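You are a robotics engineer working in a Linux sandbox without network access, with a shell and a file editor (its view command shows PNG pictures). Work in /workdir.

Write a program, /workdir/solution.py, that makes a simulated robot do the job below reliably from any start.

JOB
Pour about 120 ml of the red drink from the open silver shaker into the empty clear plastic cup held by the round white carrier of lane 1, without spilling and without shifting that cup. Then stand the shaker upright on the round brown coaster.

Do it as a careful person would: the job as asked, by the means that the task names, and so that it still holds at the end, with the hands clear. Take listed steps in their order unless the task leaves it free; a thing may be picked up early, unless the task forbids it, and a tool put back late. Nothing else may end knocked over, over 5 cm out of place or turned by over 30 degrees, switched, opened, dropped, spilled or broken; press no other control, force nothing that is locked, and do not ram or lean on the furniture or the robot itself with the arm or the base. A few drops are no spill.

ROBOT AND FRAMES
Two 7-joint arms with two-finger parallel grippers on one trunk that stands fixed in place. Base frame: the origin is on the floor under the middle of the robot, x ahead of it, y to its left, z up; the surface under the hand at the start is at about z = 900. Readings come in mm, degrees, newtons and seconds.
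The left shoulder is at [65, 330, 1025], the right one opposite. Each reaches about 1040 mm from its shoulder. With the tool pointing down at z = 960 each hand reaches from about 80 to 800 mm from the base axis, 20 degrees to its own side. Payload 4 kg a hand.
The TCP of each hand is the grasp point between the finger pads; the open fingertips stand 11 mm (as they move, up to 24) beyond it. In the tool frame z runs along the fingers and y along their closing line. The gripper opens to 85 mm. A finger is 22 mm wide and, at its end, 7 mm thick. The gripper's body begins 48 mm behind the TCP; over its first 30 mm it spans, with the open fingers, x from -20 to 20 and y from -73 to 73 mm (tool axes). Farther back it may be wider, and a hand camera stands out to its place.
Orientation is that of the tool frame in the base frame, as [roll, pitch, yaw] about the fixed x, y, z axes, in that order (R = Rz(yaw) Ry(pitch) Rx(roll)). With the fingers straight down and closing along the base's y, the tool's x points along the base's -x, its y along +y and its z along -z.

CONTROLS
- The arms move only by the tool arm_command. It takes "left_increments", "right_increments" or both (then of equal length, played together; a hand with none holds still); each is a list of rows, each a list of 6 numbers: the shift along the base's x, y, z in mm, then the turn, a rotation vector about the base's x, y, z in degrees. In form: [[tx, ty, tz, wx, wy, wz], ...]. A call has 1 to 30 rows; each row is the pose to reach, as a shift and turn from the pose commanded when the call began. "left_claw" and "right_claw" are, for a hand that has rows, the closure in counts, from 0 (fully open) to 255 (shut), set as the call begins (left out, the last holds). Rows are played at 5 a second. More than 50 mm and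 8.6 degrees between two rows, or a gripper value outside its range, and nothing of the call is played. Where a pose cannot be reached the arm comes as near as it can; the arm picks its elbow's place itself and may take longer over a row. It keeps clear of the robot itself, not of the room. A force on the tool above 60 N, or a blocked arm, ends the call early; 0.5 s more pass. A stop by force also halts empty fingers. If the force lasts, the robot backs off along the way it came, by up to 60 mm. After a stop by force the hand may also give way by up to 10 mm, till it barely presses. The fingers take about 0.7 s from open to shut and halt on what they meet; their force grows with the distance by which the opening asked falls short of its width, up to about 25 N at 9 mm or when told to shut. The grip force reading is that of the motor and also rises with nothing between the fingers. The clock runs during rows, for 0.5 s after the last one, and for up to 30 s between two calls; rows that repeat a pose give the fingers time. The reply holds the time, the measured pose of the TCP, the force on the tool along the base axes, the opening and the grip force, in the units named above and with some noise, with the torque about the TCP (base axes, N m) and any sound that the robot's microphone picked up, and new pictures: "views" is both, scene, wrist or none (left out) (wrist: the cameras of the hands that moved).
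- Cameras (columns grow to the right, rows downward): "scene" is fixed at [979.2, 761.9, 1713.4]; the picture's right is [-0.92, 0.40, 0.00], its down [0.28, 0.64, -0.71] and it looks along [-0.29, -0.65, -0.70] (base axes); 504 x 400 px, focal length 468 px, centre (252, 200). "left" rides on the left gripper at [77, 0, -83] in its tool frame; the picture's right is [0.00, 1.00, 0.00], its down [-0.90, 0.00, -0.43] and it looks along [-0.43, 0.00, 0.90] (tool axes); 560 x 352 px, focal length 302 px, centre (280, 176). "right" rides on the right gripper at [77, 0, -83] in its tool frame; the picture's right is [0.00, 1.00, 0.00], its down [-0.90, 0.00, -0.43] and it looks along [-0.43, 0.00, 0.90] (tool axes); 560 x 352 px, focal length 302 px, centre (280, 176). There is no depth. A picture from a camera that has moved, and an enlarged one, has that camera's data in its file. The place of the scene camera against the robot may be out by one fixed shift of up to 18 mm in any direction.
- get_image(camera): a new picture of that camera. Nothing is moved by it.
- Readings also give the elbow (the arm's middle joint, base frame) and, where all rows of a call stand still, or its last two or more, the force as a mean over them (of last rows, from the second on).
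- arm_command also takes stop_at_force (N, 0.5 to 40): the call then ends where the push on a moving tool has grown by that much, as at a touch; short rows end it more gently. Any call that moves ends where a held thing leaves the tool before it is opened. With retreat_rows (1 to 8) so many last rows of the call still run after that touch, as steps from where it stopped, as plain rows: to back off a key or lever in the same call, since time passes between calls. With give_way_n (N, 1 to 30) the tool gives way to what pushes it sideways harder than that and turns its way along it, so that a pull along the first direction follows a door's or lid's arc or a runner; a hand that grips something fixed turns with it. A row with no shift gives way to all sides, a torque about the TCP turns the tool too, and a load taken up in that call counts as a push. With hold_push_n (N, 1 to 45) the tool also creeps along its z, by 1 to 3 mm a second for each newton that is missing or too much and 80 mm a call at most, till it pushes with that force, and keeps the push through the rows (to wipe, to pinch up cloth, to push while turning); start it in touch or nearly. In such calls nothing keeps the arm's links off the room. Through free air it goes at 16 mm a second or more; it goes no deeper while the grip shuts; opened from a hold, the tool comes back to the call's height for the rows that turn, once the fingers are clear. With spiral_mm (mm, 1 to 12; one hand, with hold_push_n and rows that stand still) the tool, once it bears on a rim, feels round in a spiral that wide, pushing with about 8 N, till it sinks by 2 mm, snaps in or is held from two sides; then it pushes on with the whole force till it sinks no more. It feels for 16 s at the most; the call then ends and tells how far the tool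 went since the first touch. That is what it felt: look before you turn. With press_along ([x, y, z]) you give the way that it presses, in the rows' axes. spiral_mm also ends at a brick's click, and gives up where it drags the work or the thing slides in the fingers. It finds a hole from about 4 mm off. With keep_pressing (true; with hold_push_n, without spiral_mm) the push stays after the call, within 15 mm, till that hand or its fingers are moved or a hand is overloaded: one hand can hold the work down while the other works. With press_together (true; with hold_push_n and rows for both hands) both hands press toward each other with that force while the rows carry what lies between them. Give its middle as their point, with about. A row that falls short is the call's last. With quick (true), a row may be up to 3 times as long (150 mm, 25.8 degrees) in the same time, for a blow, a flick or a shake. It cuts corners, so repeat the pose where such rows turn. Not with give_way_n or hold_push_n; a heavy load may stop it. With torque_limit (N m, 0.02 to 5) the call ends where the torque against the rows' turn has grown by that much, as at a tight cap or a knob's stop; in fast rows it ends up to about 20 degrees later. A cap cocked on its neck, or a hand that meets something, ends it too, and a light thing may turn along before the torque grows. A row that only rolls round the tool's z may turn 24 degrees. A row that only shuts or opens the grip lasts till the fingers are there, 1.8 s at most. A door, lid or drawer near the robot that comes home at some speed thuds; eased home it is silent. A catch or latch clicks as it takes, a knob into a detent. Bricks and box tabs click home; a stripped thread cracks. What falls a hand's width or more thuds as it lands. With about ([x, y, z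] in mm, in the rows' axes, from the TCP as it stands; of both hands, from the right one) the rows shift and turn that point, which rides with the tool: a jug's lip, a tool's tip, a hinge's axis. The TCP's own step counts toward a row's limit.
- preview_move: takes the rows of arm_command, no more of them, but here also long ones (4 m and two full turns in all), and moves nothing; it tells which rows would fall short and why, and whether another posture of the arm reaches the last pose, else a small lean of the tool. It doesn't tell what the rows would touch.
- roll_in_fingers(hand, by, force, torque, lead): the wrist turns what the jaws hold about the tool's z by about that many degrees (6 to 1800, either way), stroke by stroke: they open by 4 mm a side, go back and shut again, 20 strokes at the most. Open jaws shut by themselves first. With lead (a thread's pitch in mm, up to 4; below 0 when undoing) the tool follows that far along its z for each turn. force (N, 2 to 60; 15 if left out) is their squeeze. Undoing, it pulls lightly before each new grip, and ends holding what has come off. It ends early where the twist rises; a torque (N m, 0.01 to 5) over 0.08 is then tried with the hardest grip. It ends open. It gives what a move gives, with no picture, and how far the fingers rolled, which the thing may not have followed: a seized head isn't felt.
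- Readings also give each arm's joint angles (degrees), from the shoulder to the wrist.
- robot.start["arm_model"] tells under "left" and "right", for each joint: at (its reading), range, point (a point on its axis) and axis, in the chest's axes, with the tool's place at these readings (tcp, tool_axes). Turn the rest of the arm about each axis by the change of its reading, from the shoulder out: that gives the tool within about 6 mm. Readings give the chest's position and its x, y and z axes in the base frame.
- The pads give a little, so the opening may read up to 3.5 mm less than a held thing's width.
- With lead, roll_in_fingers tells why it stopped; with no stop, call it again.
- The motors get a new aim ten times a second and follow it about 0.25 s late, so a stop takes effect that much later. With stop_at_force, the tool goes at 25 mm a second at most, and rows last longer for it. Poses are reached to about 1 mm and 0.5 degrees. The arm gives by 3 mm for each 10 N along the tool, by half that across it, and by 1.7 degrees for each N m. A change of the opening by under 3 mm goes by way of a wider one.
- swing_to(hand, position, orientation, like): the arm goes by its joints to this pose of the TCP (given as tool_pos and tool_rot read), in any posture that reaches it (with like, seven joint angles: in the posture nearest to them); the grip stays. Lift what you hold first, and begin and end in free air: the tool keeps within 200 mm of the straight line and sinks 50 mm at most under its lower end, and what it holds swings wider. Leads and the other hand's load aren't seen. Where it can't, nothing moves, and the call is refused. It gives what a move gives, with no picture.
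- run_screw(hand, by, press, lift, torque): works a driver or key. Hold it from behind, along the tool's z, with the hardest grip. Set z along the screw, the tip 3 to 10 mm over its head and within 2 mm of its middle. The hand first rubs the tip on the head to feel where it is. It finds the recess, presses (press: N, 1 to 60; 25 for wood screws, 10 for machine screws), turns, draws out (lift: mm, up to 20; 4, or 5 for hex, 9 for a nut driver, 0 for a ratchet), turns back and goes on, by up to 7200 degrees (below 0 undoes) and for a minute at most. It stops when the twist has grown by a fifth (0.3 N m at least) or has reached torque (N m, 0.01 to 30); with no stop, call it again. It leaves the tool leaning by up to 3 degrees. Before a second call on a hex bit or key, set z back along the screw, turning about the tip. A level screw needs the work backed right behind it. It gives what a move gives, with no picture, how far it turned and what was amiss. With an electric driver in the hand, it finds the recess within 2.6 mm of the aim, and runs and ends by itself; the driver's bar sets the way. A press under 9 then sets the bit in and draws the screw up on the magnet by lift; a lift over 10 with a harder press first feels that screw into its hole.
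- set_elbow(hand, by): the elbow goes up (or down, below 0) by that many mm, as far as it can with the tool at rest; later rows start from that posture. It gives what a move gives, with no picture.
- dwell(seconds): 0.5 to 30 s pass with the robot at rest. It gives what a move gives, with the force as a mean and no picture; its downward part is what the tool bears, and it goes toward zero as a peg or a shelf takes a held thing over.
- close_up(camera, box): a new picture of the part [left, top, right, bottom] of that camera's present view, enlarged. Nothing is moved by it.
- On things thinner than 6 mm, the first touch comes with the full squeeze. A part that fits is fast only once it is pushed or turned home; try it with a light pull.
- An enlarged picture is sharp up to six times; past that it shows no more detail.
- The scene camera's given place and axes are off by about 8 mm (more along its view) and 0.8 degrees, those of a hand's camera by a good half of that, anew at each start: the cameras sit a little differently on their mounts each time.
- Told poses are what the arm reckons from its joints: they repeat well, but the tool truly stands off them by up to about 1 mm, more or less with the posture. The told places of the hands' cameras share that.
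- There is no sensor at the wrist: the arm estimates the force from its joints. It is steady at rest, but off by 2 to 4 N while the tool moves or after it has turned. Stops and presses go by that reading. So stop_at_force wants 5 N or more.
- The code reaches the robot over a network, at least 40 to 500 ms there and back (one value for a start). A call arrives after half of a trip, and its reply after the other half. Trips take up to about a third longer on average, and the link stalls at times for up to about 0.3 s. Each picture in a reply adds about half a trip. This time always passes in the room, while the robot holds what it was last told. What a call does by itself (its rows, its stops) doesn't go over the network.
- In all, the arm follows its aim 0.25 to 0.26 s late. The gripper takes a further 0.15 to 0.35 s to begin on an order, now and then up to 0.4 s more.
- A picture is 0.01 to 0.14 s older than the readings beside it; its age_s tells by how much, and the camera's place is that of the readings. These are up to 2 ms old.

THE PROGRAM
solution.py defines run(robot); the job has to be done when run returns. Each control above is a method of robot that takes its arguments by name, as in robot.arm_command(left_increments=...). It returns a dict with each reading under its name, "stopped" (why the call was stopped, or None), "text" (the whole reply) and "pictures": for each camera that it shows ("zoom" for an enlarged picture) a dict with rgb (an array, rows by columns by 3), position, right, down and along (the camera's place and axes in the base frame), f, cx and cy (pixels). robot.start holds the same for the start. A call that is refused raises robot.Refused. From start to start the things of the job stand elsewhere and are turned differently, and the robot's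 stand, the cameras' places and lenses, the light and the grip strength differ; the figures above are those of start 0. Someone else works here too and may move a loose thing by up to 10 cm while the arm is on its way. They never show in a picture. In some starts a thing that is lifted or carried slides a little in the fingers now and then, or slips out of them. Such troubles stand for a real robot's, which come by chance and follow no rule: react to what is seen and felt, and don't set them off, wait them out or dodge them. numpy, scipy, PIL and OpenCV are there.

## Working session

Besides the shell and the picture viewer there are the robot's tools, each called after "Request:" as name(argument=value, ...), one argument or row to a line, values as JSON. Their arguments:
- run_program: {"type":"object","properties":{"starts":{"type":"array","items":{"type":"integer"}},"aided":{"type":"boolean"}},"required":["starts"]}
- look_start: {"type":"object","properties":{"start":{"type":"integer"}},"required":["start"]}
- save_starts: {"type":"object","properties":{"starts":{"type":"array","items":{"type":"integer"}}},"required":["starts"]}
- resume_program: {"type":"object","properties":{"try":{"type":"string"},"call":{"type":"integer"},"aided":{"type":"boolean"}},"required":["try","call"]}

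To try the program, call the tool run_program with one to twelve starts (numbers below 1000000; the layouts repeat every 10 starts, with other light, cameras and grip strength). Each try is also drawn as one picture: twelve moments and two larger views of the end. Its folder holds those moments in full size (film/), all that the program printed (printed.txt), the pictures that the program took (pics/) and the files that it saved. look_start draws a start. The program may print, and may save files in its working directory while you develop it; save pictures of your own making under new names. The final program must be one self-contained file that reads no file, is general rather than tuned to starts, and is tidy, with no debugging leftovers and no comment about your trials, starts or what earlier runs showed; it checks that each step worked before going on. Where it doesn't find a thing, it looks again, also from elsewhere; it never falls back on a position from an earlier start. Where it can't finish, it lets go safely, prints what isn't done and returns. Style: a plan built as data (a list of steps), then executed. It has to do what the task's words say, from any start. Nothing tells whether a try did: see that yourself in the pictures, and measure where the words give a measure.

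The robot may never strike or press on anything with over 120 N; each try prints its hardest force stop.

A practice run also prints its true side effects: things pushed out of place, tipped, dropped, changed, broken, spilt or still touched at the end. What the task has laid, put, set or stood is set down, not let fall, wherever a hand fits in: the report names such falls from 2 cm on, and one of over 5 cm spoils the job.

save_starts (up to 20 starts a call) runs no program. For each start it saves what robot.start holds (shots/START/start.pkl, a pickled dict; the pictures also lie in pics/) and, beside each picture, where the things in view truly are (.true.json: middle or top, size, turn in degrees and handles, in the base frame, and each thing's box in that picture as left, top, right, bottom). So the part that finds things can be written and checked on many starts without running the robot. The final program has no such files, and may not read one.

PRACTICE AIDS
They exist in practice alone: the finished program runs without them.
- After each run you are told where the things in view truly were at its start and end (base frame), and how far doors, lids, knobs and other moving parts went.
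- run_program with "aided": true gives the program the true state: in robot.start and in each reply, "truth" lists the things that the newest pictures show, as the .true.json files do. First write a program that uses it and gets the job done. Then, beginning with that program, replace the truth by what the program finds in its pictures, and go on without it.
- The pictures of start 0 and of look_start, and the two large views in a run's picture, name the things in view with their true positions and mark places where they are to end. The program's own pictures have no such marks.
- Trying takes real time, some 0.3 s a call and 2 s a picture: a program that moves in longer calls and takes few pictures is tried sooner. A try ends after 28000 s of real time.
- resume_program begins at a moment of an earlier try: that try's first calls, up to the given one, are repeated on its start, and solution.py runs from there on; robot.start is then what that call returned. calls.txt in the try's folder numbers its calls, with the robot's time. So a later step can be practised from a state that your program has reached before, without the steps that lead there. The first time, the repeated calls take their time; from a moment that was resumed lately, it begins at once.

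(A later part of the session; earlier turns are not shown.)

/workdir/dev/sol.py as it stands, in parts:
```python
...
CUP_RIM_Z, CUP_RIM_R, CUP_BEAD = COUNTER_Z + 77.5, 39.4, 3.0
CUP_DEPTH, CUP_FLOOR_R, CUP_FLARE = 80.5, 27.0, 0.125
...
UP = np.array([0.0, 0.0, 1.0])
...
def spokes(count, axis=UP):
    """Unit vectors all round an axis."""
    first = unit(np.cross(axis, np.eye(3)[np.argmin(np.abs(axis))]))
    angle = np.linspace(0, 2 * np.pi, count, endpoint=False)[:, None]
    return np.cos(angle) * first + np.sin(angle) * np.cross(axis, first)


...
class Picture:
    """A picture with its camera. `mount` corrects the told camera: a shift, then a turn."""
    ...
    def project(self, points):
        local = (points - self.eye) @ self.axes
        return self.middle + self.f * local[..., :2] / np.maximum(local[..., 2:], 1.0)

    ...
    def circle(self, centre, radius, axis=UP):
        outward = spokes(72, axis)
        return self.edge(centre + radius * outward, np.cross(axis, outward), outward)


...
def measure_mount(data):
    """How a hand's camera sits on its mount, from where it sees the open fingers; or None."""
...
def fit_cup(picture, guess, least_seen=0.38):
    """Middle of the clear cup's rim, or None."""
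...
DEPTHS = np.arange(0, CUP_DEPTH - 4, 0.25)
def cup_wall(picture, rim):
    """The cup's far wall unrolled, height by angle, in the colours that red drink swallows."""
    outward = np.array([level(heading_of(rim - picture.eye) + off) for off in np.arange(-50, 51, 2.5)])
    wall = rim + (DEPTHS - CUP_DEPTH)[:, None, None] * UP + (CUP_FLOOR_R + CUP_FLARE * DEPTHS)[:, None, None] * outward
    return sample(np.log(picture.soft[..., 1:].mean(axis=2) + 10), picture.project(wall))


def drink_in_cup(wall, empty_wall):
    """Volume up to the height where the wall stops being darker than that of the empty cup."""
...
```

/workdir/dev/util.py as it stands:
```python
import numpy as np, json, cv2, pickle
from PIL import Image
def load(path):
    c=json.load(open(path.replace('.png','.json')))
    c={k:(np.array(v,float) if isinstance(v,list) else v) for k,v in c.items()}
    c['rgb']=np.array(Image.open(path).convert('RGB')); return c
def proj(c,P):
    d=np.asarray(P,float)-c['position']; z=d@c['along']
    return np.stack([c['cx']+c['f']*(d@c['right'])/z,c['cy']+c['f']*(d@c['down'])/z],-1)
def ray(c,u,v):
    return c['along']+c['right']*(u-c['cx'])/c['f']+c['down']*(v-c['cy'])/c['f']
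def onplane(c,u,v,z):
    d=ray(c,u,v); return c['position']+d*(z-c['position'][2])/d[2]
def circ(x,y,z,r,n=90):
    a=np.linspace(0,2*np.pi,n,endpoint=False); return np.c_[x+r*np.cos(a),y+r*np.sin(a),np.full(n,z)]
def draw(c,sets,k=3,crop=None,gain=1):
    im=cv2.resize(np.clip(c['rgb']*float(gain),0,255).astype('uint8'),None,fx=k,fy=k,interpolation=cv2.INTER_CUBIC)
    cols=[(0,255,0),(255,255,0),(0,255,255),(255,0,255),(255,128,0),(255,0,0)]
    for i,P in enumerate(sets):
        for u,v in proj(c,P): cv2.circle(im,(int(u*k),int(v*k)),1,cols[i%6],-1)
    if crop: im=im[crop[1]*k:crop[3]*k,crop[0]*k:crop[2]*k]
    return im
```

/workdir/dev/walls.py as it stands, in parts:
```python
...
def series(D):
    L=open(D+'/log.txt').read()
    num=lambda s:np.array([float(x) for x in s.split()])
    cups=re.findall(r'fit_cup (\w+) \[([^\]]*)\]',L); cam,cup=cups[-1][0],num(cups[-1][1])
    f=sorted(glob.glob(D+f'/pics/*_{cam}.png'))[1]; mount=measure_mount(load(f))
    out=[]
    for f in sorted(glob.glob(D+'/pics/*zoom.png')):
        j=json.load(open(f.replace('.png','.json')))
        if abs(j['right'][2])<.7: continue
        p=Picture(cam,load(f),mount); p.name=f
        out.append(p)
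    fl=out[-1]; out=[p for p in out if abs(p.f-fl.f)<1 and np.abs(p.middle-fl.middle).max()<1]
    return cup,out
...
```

```bash
cd /workdir/dev && ls ../runs/017_start4151/film | tail -4; cat > fin.py <<'E'
from sol import *
from util import load
import glob,json,sys
tiles=[];ends=[]
for D in sorted(glob.glob(f'/workdir/runs/{sys.argv[1]}_*'),key=lambda d:int(d.split('start')[1])):
    W=[f for f in sorted(glob.glob(D+'/pics/*.png')) if 'scene' not in f and '000_' not in f and abs(json.load(open(f[:-4]+'.json'))['right'][2])>.7]
    cam=[f for f in W if 'zoom' not in f][-1].split('_')[-1][:-4]
    mount=measure_mount(load(sorted(glob.glob(D+f'/pics/*_{cam}.png'))[1]))
    i=max(k for k,f in enumerate(W) if 'zoom' not in f); P=[Picture(cam,load(f),mount) for f in W[i+1:]]
    k=int(D.split('start')[1])%10; true=np.r_[{0:(940,-74),6:(940,-74),8:(990,-74),9:(990,-124)}.get(k,(940,-124)),CUP_RIM_Z]
    cup=fit_cup(P[0],true); P=P[2:]; e=cup_wall(P[0],cup); ml=[drink_in_cup(cup_wall(p,cup),e) for p in P]
    print(D[-10:],np.round(cup-true,1),*[int(round(m)) for m in ml[-13:]])
    im=np.clip(P[-1].rgb*1.3,0,255).astype('uint8').copy()
    d=DEPTHS[np.argmin(abs(np.pi*DEPTHS*(27**2+27*(27+.125*DEPTHS)+(27+.125*DEPTHS)**2)/3000-120))]
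    for q in P[-1].project(cup+(d-CUP_DEPTH)*UP+(27+.125*d)*spokes(24)): cv2.circle(im,tuple(int(v) for v in q),2,(0,255,0),-1)
    im=np.rot90(im,1 if P[-1].axes[2,0]>0 else -1).copy(); im=cv2.resize(im,(264,420),interpolation=cv2.INTER_AREA)
    cv2.putText(im,'%s %.0f'%(D.split('start')[1],ml[-1]),(4,410),0,.6,(255,255,0),2); tiles.append(im)
    ends.append(cv2.resize(cv2.imread(D+'/film.png')[400:600,994:1246],(264,210))[...,::-1])
cv2.imwrite(sys.argv[2],np.vstack([np.hstack(tiles[:6]),np.hstack(ends[:6]),np.hstack(tiles[6:]),np.hstack(ends[6:])])[...,::-1])
E
python3 fin.py 017 ../pics/a19.png; cmp ../solution.py ../runs/017_start4151/solution.py && echo same
```

```text
08_130s.png
09_145s.png
10_170s.png
11_184s.png
_start4150 [-1.   1.   0.2] 0 8 21 39 48 65 72 87 97 104 110 117 121
_start4151 [ 0.7 -3.  -2. ] 20 33 32 59 67 79 90 96 106 108 109 119 128
_start4152 [2.8 1.  1. ] 18 21 34 34 37 68 76 95 106 107 107 113 122
_start4153 [ 2.1 -0.5  1.9] 14 18 27 29 38 37 69 86 92 103 106 112 119
_start4154 [-0.3 -3.  -0. ] 20 21 32 45 61 76 76 91 102 110 110 115 124
_start4155 [-1.  -1.9 -0.2] 17 18 11 21 25 35 43 65 74 83 99 112 116
_start4156 [ 1.7 -1.3  0.4] 0 0 0 26 34 35 74 87 92 97 107 112 119
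_start4157 [ 3.1 -2.3 -1.8] 11 21 32 35 35 68 82 89 102 104 110 112 119
_start4158 [ 2.1 -0.9  0.6] 0 11 28 35 35 62 70 87 91 98 105 113 120
_start4159 [-0.2 -2.7 -1.1] 13 12 21 19 31 35 37 72 85 86 106 115 124
start77010 [-2.3 -1.9  0.5] 8 27 37 43 58 73 85 94 106 109 110 118 124
start77019 [ 0.1 -1.1  0.1] 11 12 26 35 53 36 65 85 92 96 99 117 119
same
```

View /workdir/pics/a19.png

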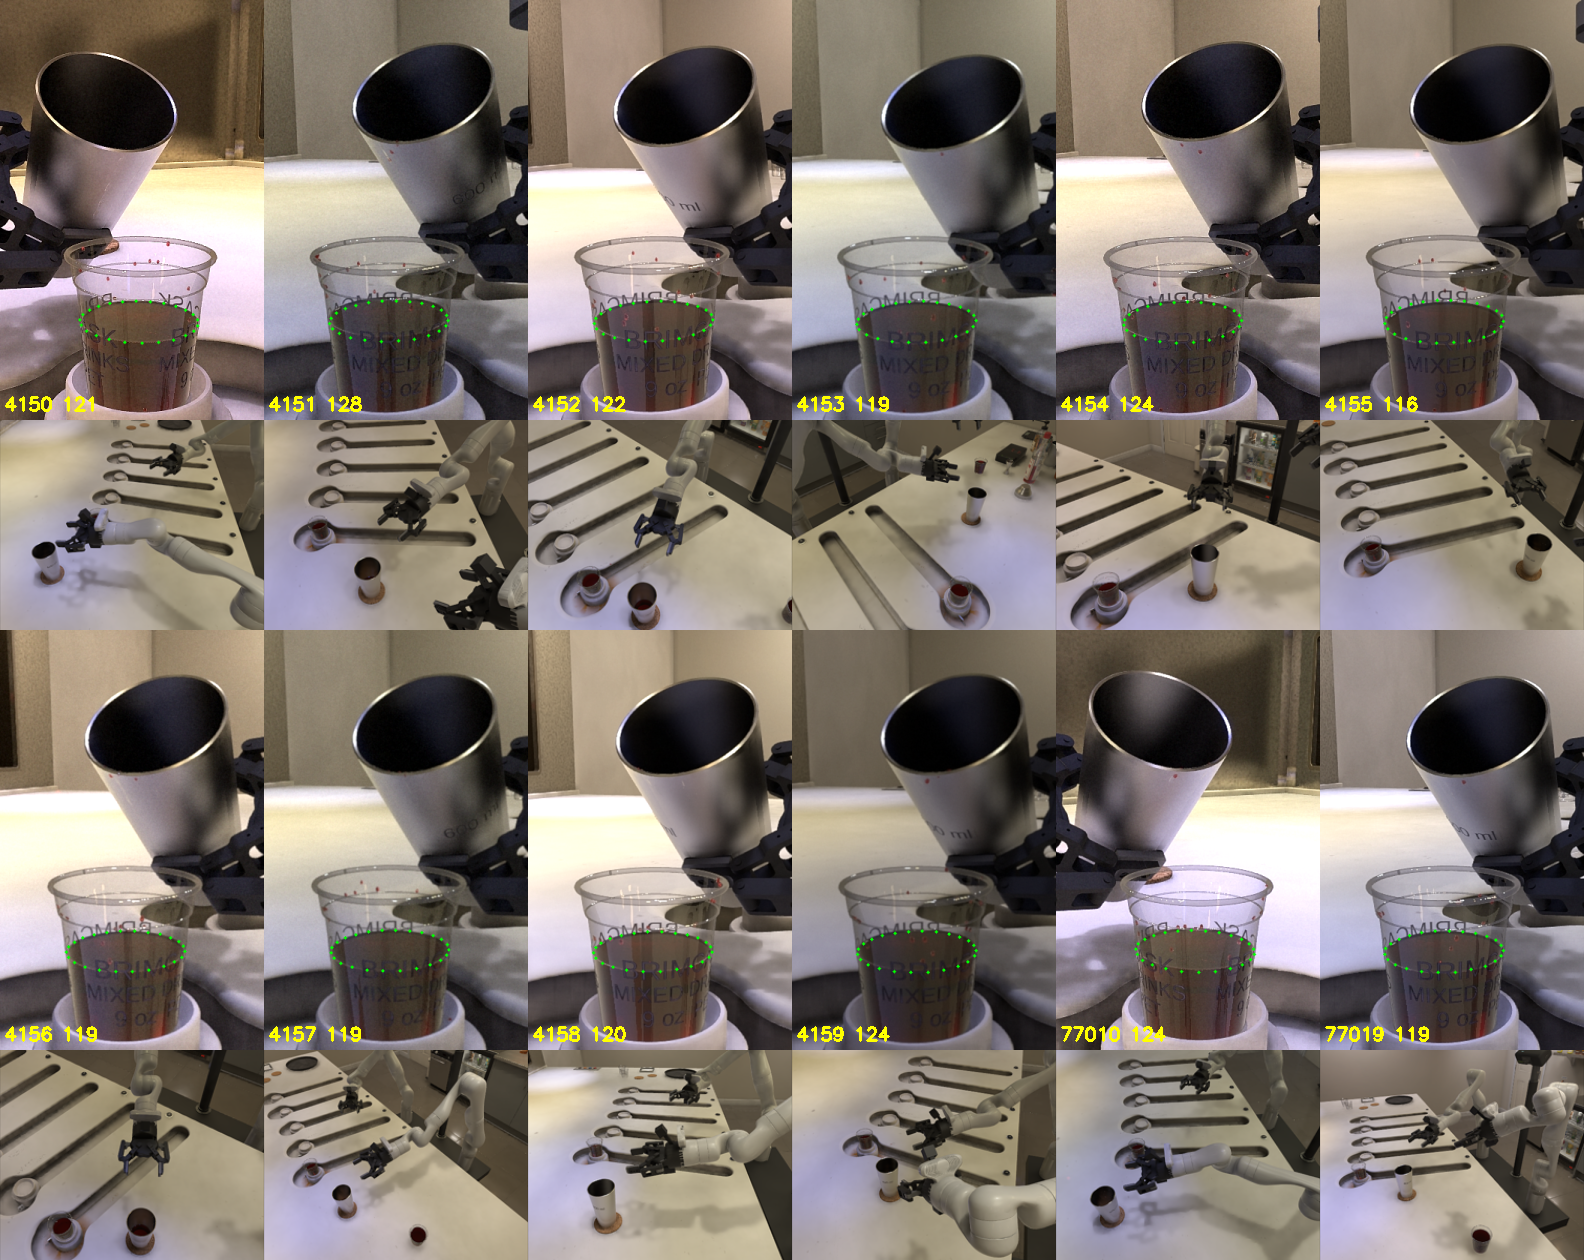

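Request:
run_program(
  starts=[305211,618402,92733,540184,871925,203646,759317,486058,134779,967530,28861,650294],
)

```text
start 305211: the program ran to its end; ended at 209 s after 125 calls; force stops 0; side effects: none; picture: runs/018_start305211/film.png
truly, at the start (base frame, mm): steel shaker middle [587.0, 188.0, 979.0], turned -83.0 degrees; plastic cup middle [940.0, -124.0, 937.0], turned -28.0 degrees; coaster middle [730.0, 179.0, 903.0], turned 34.0 degrees; first lane key middle [245.0, -118.0, 904.0], slid to -0.0 (shut 0.0, open 3.0); cup of red drink middle [525.0, 457.0, 941.0], turned -70.0 degrees; second lane key middle [245.0, -387.0, 904.0], slid to -0.0 (shut 0.0, open 3.0)
truly, at the end (base frame, mm): steel shaker middle [734.0, 181.0, 985.0], turned -91.0 degrees; plastic cup middle [940.0, -124.0, 937.0], turned -28.0 degrees; coaster middle [730.0, 179.0, 903.0], turned 34.0 degrees; cup of red drink middle [525.0, 457.0, 941.0], turned -70.0 degrees
truly, parts that move: first lane key slides from 0 (shut) to 3 (open) mm: -0 at the start, -0 to -0 on the way, -0 at the end; second lane key slides from 0 (shut) to 3 (open) mm: -0 at the start, -0 to -0 on the way, -0 at the end; second cup carrier slides from 0 (shut) to 609 (open) mm: 0 at the start, 0 to 0 on the way, 0 at the end; first cup carrier slides from 0 (shut) to 641 (open) mm: 0 at the start, 0 to 0 on the way, 0 at the end; third cup carrier slides from 0 (shut) to 591 (open) mm: 0 at the start, 0 to 0 on the way, 0 at the end
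The cup holds about 120 ml.
The shaker stands on the coaster.

start 618402: the program ran to its end; ended at 203 s after 128 calls; force stops 0; side effects: none; picture: runs/018_start618402/film.png
truly, at the start (base frame, mm): steel shaker middle [697.0, 113.0, 979.0], turned -160.0 degrees; plastic cup middle [940.0, -124.0, 937.0], turned -28.0 degrees; coaster middle [874.0, 91.0, 903.0], turned -144.0 degrees; first lane key middle [245.0, -118.0, 904.0], slid to -0.0 (shut 0.0, open 3.0); second lane key middle [245.0, -387.0, 904.0], slid to -0.0 (shut 0.0, open 3.0); cup of red drink middle [525.0, 442.0, 941.0], turned -70.0 degrees
truly, at the end (base frame, mm): steel shaker middle [872.0, 94.0, 985.0], turned -168.0 degrees; plastic cup middle [940.0, -124.0, 937.0], turned -28.0 degrees; coaster middle [874.0, 91.0, 903.0], turned -144.0 degrees; first cup carrier middle [940.0, -124.0, 868.0], slid to 0.0 (shut 0.0, open 641.0)
truly, parts that move: first lane key slides from 0 (shut) to 3 (open) mm: -0 at the start, -0 to -0 on the way, -0 at the end; second lane key slides from 0 (shut) to 3 (open) mm: -0 at the start, -0 to -0 on the way, -0 at the end; second cup carrier slides from 0 (shut) to 609 (open) mm: 0 at the start, 0 to 0 on the way, 0 at the end; first cup carrier slides from 0 (shut) to 641 (open) mm: 0 at the start, 0 to 0 on the way, 0 at the end; third cup carrier slides from 0 (shut) to 591 (open) mm: 0 at the start, 0 to 0 on the way, 0 at the end
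The cup holds about 120 ml.
The shaker stands on the coaster.

start 92733: the program ran to its end; ended at 194 s after 134 calls; force stops 0; side effects: none; picture: runs/018_start92733/film.png
truly, at the start (base frame, mm): steel shaker middle [492.0, 303.0, 979.0], turned 156.0 degrees; plastic cup middle [940.0, -124.0, 937.0], turned -28.0 degrees; coaster middle [739.0, 269.0, 903.0], turned 178.0 degrees; first lane key middle [245.0, -118.0, 904.0], slid to -0.0 (shut 0.0, open 3.0); second lane key middle [245.0, -387.0, 904.0], slid to -0.0 (shut 0.0, open 3.0)
truly, at the end (base frame, mm): steel shaker middle [744.0, 270.0, 985.0], turned 142.0 degrees; plastic cup middle [940.0, -124.0, 937.0], turned -28.0 degrees; coaster middle [739.0, 269.0, 903.0], turned 178.0 degrees
truly, parts that move: first lane key slides from 0 (shut) to 3 (open) mm: -0 at the start, -0 to -0 on the way, -0 at the end; second lane key slides from 0 (shut) to 3 (open) mm: -0 at the start, -0 to -0 on the way, -0 at the end; second cup carrier slides from 0 (shut) to 609 (open) mm: 0 at the start, 0 to 0 on the way, 0 at the end; first cup carrier slides from 0 (shut) to 641 (open) mm: 0 at the start, 0 to 0 on the way, 0 at the end; third cup carrier slides from 0 (shut) to 591 (open) mm: 0 at the start, 0 to 0 on the way, 0 at the end
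The cup holds about 121 ml.
The shaker stands on the coaster.

start 540184: the program ran to its end; ended at 228 s after 126 calls; force stops 0; side effects: none; picture: runs/018_start540184/film.png
truly, at the start (base frame, mm): steel shaker middle [581.0, 158.0, 979.0], turned -19.0 degrees; plastic cup middle [940.0, -124.0, 937.0], turned -28.0 degrees; coaster middle [718.0, 84.0, 903.0], turned -66.0 degrees; first lane key middle [245.0, -118.0, 904.0], slid to -0.0 (shut 0.0, open 3.0); second lane key middle [245.0, -387.0, 904.0], slid to -0.0 (shut 0.0, open 3.0); cup of red drink middle [525.0, 463.0, 941.0], turned -70.0 degrees
truly, at the end (base frame, mm): steel shaker middle [720.0, 83.0, 985.0], turned -19.0 degrees; plastic cup middle [940.0, -124.0, 937.0], turned -28.0 degrees; coaster middle [718.0, 84.0, 903.0], turned -66.0 degrees
truly, parts that move: first lane key slides from 0 (shut) to 3 (open) mm: -0 at the start, -0 to -0 on the way, -0 at the end; second lane key slides from 0 (shut) to 3 (open) mm: -0 at the start, -0 to -0 on the way, -0 at the end; second cup carrier slides from 0 (shut) to 609 (open) mm: 0 at the start, 0 to 0 on the way, 0 at the end; first cup carrier slides from 0 (shut) to 641 (open) mm: 0 at the start, 0 to 0 on the way, 0 at the end; third cup carrier slides from 0 (shut) to 591 (open) mm: 0 at the start, 0 to 0 on the way, 0 at the end
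The cup holds about 128 ml.
The shaker stands on the coaster.

start 871925: the program ran to its end; ended at 197 s after 122 calls; force stops 0; side effects: none; picture: runs/018_start871925/film.png
truly, at the start (base frame, mm): steel shaker middle [625.0, 271.0, 979.0], turned 84.0 degrees; plastic cup middle [940.0, -124.0, 937.0], turned -28.0 degrees; coaster middle [425.0, 222.0, 903.0], turned -67.0 degrees; first lane key middle [245.0, -118.0, 904.0], slid to -0.0 (shut 0.0, open 3.0); cup of red drink middle [409.0, 555.0, 941.0], turned -70.0 degrees
truly, at the end (base frame, mm): steel shaker middle [430.0, 219.0, 985.0], turned 104.0 degrees; plastic cup middle [940.0, -124.0, 937.0], turned -28.0 degrees; coaster middle [426.0, 223.0, 903.0], turned -67.0 degrees; cup of red drink middle [409.0, 555.0, 941.0], turned -70.0 degrees; first lane key middle [245.0, -118.0, 904.0], slid to -0.0 (shut 0.0, open 3.0)
truly, parts that move: first lane key slides from 0 (shut) to 3 (open) mm: -0 at the start, -0 to -0 on the way, -0 at the end; second cup carrier slides from 0 (shut) to 609 (open) mm: 0 at the start, 0 to 0 on the way, 0 at the end; first cup carrier slides from 0 (shut) to 641 (open) mm: 0 at the start, 0 to 0 on the way, 0 at the end; third cup carrier slides from 0 (shut) to 591 (open) mm: 0 at the start, 0 to 0 on the way, 0 at the end
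The cup holds about 117 ml.
The shaker stands on the coaster.

start 203646: the program ran to its end; ended at 255 s after 154 calls; force stops 0; side effects: none; picture: runs/018_start203646/film.png
truly, at the start (base frame, mm): steel shaker middle [612.0, 184.0, 979.0], turned -5.0 degrees; plastic cup middle [940.0, -74.0, 937.0], turned -28.0 degrees; coaster middle [813.0, 157.0, 903.0], turned -19.0 degrees; first lane key middle [245.0, -68.0, 904.0], slid to -0.0 (shut 0.0, open 3.0); cup of red drink middle [525.0, 533.0, 941.0], turned -70.0 degrees; second lane key middle [245.0, -337.0, 904.0], slid to -0.0 (shut 0.0, open 3.0)
truly, at the end (base frame, mm): steel shaker middle [814.0, 157.0, 985.0], turned -19.0 degrees; plastic cup middle [940.0, -74.0, 937.0], turned -28.0 degrees; coaster middle [813.0, 157.0, 903.0], turned -19.0 degrees; first cup carrier middle [940.0, -74.0, 868.0], slid to 0.0 (shut 0.0, open 641.0); cup of red drink middle [525.0, 533.0, 941.0], turned -70.0 degrees
truly, parts that move: first lane key slides from 0 (shut) to 3 (open) mm: -0 at the start, -0 to -0 on the way, -0 at the end; second lane key slides from 0 (shut) to 3 (open) mm: -0 at the start, -0 to -0 on the way, -0 at the end; second cup carrier slides from 0 (shut) to 609 (open) mm: 0 at the start, 0 to 0 on the way, 0 at the end; first cup carrier slides from 0 (shut) to 641 (open) mm: 0 at the start, 0 to 0 on the way, 0 at the end; third cup carrier slides from 0 (shut) to 591 (open) mm: 0 at the start, 0 to 0 on the way, 0 at the end
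Could not take the shaker: the shaker has slid down in the fingers
The cup holds about 119 ml.
The shaker stands on the coaster.

start 759317: the program ran to its end; ended at 216 s after 140 calls; force stops 0; side effects: none; picture: runs/018_start759317/film.png
truly, at the start (base frame, mm): steel shaker middle [573.0, 375.0, 979.0], turned -81.0 degrees; plastic cup middle [940.0, -124.0, 937.0], turned -28.0 degrees; coaster middle [888.0, 223.0, 903.0], turned -69.0 degrees
truly, at the end (base frame, mm): steel shaker middle [895.0, 218.0, 985.0], turned -106.0 degrees; plastic cup middle [940.0, -124.0, 937.0], turned -28.0 degrees; coaster middle [888.0, 223.0, 903.0], turned -69.0 degrees; cup of red drink middle [696.0, 555.0, 941.0], turned -70.0 degrees; first cup carrier middle [940.0, -124.0, 868.0], slid to 0.0 (shut 0.0, open 641.0)
truly, parts that move: second cup carrier slides from 0 (shut) to 609 (open) mm: 0 at the start, 0 to 0 on the way, 0 at the end; first cup carrier slides from 0 (shut) to 641 (open) mm: 0 at the start, 0 to 0 on the way, 0 at the end; third cup carrier slides from 0 (shut) to 591 (open) mm: 0 at the start, 0 to 0 on the way, 0 at the end
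The cup holds about 120 ml.
The shaker stands on the coaster.

start 486058: the program ran to its end; ended at 287 s after 137 calls; force stops 0; side effects: none; picture: runs/018_start486058/film.png
truly, at the start (base frame, mm): steel shaker middle [689.0, 297.0, 979.0], turned 176.0 degrees; plastic cup middle [990.0, -74.0, 937.0], turned -28.0 degrees; coaster middle [819.0, 362.0, 903.0], turned 135.0 degrees; first lane key middle [295.0, -68.0, 904.0], slid to -0.0 (shut 0.0, open 3.0); second lane key middle [295.0, -337.0, 904.0], slid to -0.0 (shut 0.0, open 3.0)
truly, at the end (base frame, mm): steel shaker middle [823.0, 362.0, 985.0], turned 170.0 degrees; plastic cup middle [990.0, -74.0, 937.0], turned -28.0 degrees; coaster middle [820.0, 362.0, 903.0], turned 135.0 degrees; first lane key middle [295.0, -68.0, 904.0], slid to -0.0 (shut 0.0, open 3.0); second lane key middle [295.0, -337.0, 904.0], slid to -0.0 (shut 0.0, open 3.0); cup of red drink middle [575.0, 674.0, 941.0], turned -70.0 degrees
truly, parts that move: first lane key slides from 0 (shut) to 3 (open) mm: -0 at the start, -0 to -0 on the way, -0 at the end; second lane key slides from 0 (shut) to 3 (open) mm: -0 at the start, -0 to -0 on the way, -0 at the end; second cup carrier slides from 0 (shut) to 609 (open) mm: 0 at the start, 0 to 0 on the way, 0 at the end; first cup carrier slides from 0 (shut) to 641 (open) mm: 0 at the start, 0 to 0 on the way, 0 at the end; third cup carrier slides from 0 (shut) to 591 (open) mm: 0 at the start, 0 to 0 on the way, 0 at the end
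The cup holds about 118 ml.
The shaker stands on the coaster.

start 134779: the program ran to its end; ended at 190 s after 127 calls; force stops 0; side effects: none; picture: runs/018_start134779/film.png
truly, at the start (base frame, mm): steel shaker middle [576.0, 326.0, 979.0], turned -145.0 degrees; plastic cup middle [990.0, -124.0, 937.0], turned -28.0 degrees; coaster middle [760.0, 135.0, 903.0], turned 43.0 degrees; first lane key middle [295.0, -118.0, 904.0], slid to -0.0 (shut 0.0, open 3.0); cup of red drink middle [538.0, 555.0, 941.0], turned -70.0 degrees; second lane key middle [295.0, -387.0, 904.0], slid to -0.0 (shut 0.0, open 3.0)
truly, at the end (base frame, mm): steel shaker middle [756.0, 136.0, 985.0], turned -164.0 degrees; plastic cup middle [990.0, -124.0, 937.0], turned -28.0 degrees; coaster middle [760.0, 135.0, 903.0], turned 43.0 degrees; cup of red drink middle [538.0, 555.0, 941.0], turned -70.0 degrees
truly, parts that move: first lane key slides from 0 (shut) to 3 (open) mm: -0 at the start, -0 to -0 on the way, -0 at the end; second lane key slides from 0 (shut) to 3 (open) mm: -0 at the start, -0 to -0 on the way, -0 at the end; second cup carrier slides from 0 (shut) to 609 (open) mm: 0 at the start, 0 to 0 on the way, 0 at the end; first cup carrier slides from 0 (shut) to 641 (open) mm: 0 at the start, 0 to 0 on the way, 0 at the end; third cup carrier slides from 0 (shut) to 591 (open) mm: 0 at the start, 0 to 0 on the way, 0 at the end
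The cup holds about 119 ml.
The shaker stands on the coaster.

start 967530: the program ran to its end; ended at 151 s after 111 calls; force stops 0; side effects: none; picture: runs/018_start967530/film.png
truly, at the start (base frame, mm): steel shaker middle [775.0, 391.0, 979.0], turned -124.0 degrees; plastic cup middle [940.0, -74.0, 937.0], turned -28.0 degrees; coaster middle [1067.0, 258.0, 903.0], turned -115.0 degrees
truly, at the end (base frame, mm): steel shaker middle [1063.0, 258.0, 985.0], turned -129.0 degrees; plastic cup middle [940.0, -74.0, 937.0], turned -28.0 degrees; coaster middle [1066.0, 258.0, 903.0], turned -115.0 degrees; second cup carrier middle [910.0, -325.0, 868.0], slid to 0.0 (shut 0.0, open 609.0); first cup carrier middle [940.0, -74.0, 868.0], slid to 0.0 (shut 0.0, open 641.0)
truly, parts that move: second cup carrier slides from 0 (shut) to 609 (open) mm: 0 at the start, 0 to 0 on the way, 0 at the end; first cup carrier slides from 0 (shut) to 641 (open) mm: 0 at the start, 0 to 0 on the way, 0 at the end; third cup carrier slides from 0 (shut) to 591 (open) mm: 0 at the start, 0 to 0 on the way, 0 at the end
The cup holds about 119 ml.
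The shaker stands on the coaster.

start 28861: the program ran to its end; ended at 197 s after 127 calls; force stops 0; side effects: none; picture: runs/018_start28861/film.png
truly, at the start (base frame, mm): steel shaker middle [587.0, 188.0, 979.0], turned -83.0 degrees; plastic cup middle [940.0, -124.0, 937.0], turned -28.0 degrees; coaster middle [730.0, 179.0, 903.0], turned 34.0 degrees; first lane key middle [245.0, -118.0, 904.0], slid to -0.0 (shut 0.0, open 3.0); cup of red drink middle [525.0, 457.0, 941.0], turned -70.0 degrees; second lane key middle [245.0, -387.0, 904.0], slid to -0.0 (shut 0.0, open 3.0)
truly, at the end (base frame, mm): steel shaker middle [732.0, 179.0, 985.0], turned -92.0 degrees; plastic cup middle [940.0, -124.0, 937.0], turned -28.0 degrees; coaster middle [731.0, 180.0, 903.0], turned 34.0 degrees; cup of red drink middle [525.0, 457.0, 941.0], turned -70.0 degrees
truly, parts that move: first lane key slides from 0 (shut) to 3 (open) mm: -0 at the start, -0 to -0 on the way, -0 at the end; second lane key slides from 0 (shut) to 3 (open) mm: -0 at the start, -0 to -0 on the way, -0 at the end; second cup carrier slides from 0 (shut) to 609 (open) mm: 0 at the start, 0 to 0 on the way, 0 at the end; first cup carrier slides from 0 (shut) to 641 (open) mm: 0 at the start, 0 to 0 on the way, 0 at the end; third cup carrier slides from 0 (shut) to 591 (open) mm: 0 at the start, 0 to 0 on the way, 0 at the end
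The cup holds about 119 ml.
The shaker stands on the coaster.

start 650294: the program ran to its end; ended at 308 s after 169 calls; force stops 0; side effects: none; picture: runs/018_start650294/film.png
truly, at the start (base frame, mm): steel shaker middle [581.0, 158.0, 979.0], turned -19.0 degrees; plastic cup middle [940.0, -124.0, 937.0], turned -28.0 degrees; coaster middle [718.0, 84.0, 903.0], turned -66.0 degrees; first lane key middle [245.0, -118.0, 904.0], slid to -0.0 (shut 0.0, open 3.0); cup of red drink middle [525.0, 463.0, 941.0], turned -70.0 degrees; second lane key middle [245.0, -387.0, 904.0], slid to -0.0 (shut 0.0, open 3.0)
truly, at the end (base frame, mm): steel shaker middle [717.0, 85.0, 985.0], turned -20.0 degrees; plastic cup middle [940.0, -124.0, 937.0], turned -28.0 degrees; coaster middle [718.0, 84.0, 903.0], turned -66.0 degrees; cup of red drink middle [525.0, 463.0, 941.0], turned -70.0 degrees
truly, parts that move: first lane key slides from 0 (shut) to 3 (open) mm: -0 at the start, -0 to -0 on the way, -0 at the end; second lane key slides from 0 (shut) to 3 (open) mm: -0 at the start, -0 to -0 on the way, -0 at the end; second cup carrier slides from 0 (shut) to 609 (open) mm: 0 at the start, 0 to 0 on the way, 0 at the end; first cup carrier slides from 0 (shut) to 641 (open) mm: 0 at the start, 0 to 0 on the way, 0 at the end; third cup carrier slides from 0 (shut) to 591 (open) mm: 0 at the start, 0 to 0 on the way, 0 at the end
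Could not bring it to the cup: the shaker has slid down in the fingers
Could not take the shaker: the shaker has slid down in the fingers
The cup holds about 121 ml.
The shaker stands on the coaster.
```

```bash
cd /workdir/dev && python3 fin.py 018 ../pics/a20.png; cmp ../solution.py ../runs/018_start650294/solution.py && echo same; grep -c "slid" ../runs/01[78]_*/printed.txt | grep -v ":0"
```

```text
start28861 [-1.1 -1.9  1.6] 17 34 32 37 39 76 92 98 106 107 111 111 119
start92733 [ 0.4 -1.1  1. ] 18 25 34 36 45 73 80 91 102 105 110 115 121
tart134779 [-1.2 -3.7  0.4] 18 10 14 33 35 41 66 78 81 90 101 112 119
tart203646 [ 2.2 -1.5 -0.6] 10 21 21 39 34 37 74 83 92 98 105 112 119
tart305211 [ 2.3 -2.4 -0.6] 20 19 18 21 29 37 36 37 83 90 95 111 120
tart486058 [1.8 0.3 1.1] 13 13 0 19 35 34 38 71 84 96 103 111 118
tart540184 [-0.2 -0.6 -1.8] 18 19 26 36 35 74 77 82 103 103 110 118 128
tart618402 [ 0.  -4.5 -0.8] 20 20 25 34 37 61 70 87 101 105 106 114 120
tart650294 [ 1.6 -0.9 -0. ] 15 23 31 37 37 49 81 92 99 106 110 114 121
tart759317 [ 1.4 -1.2  2.2] 9 15 19 34 35 41 62 75 97 99 104 114 120
tart871925 [ 2.3  0.1 -0.8] 16 0 15 27 34 36 70 72 83 92 104 112 117
tart967530 [ 0.7  1.8 -1.7] 0 4 21 33 41 54 71 85 89 101 108 119 119
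same
../runs/017_start4154/printed.txt:2
../runs/017_start77010/printed.txt:1
../runs/018_start203646/printed.txt:1
../runs/018_start650294/printed.txt:2
```

View /workdir/pics/a20.png

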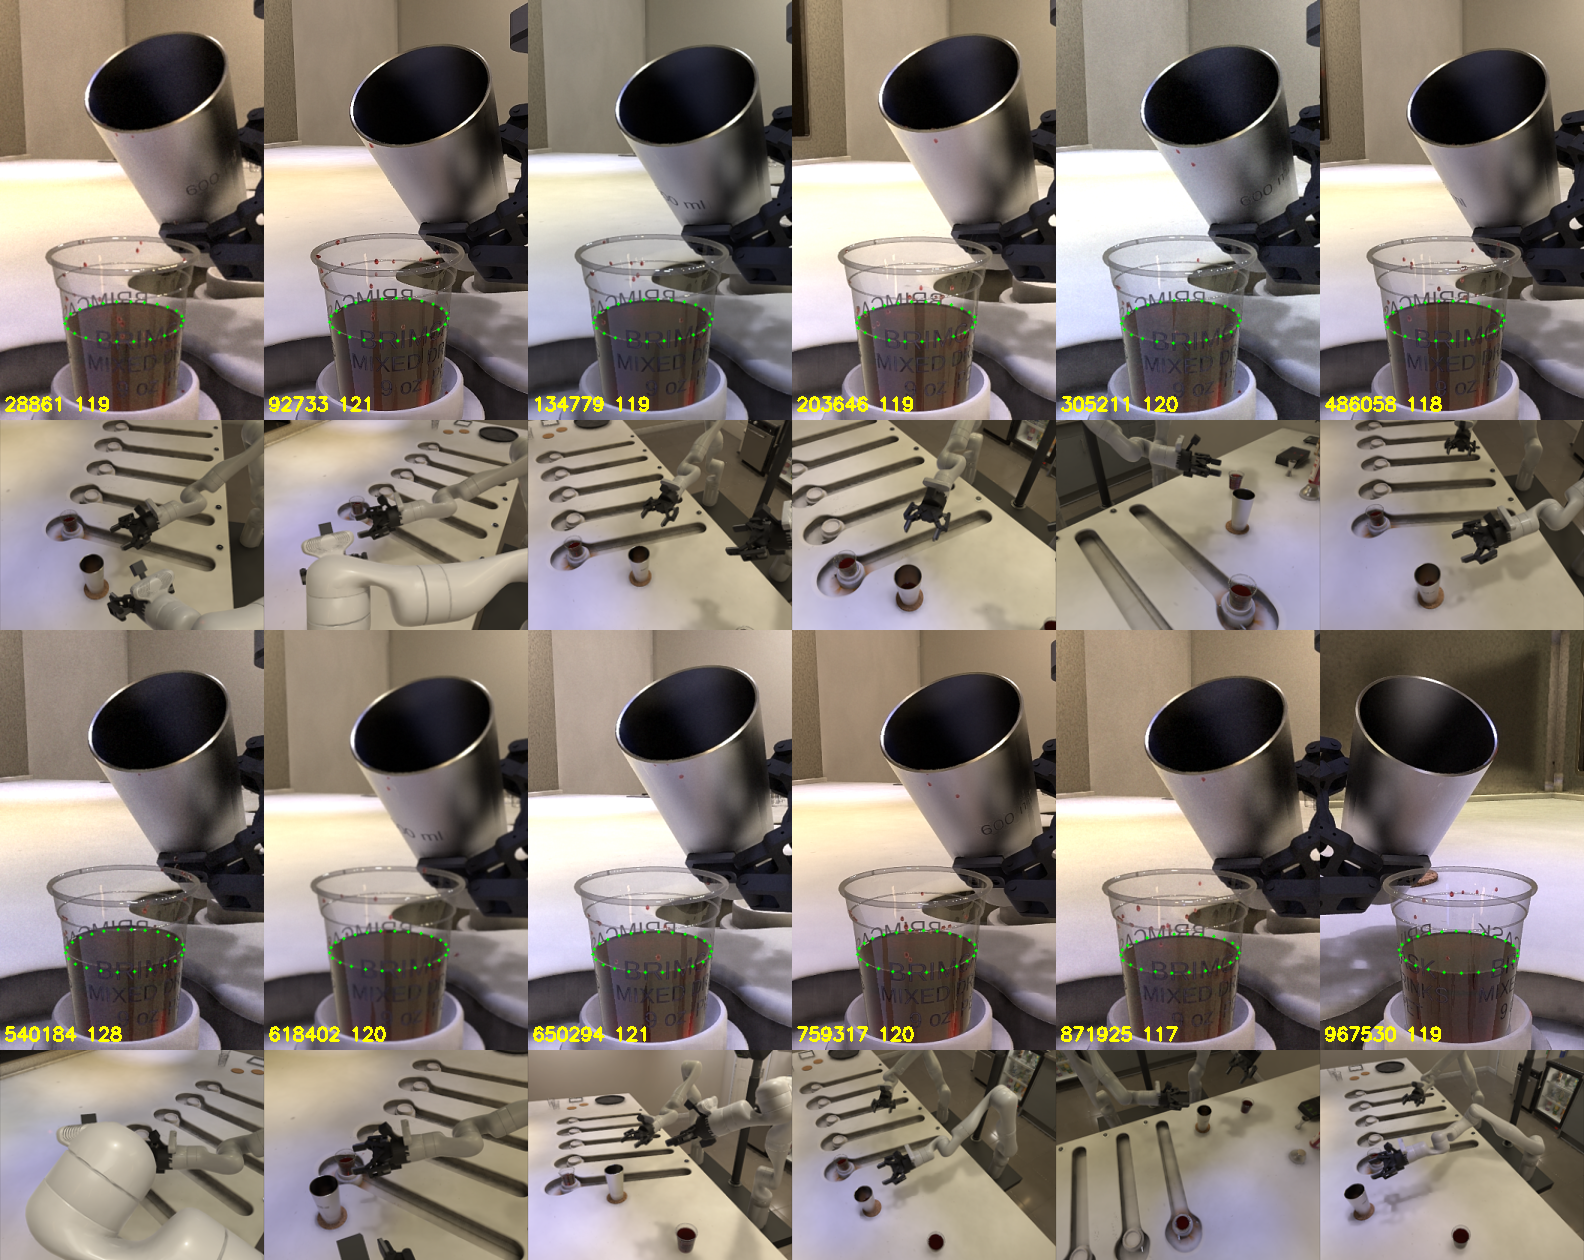

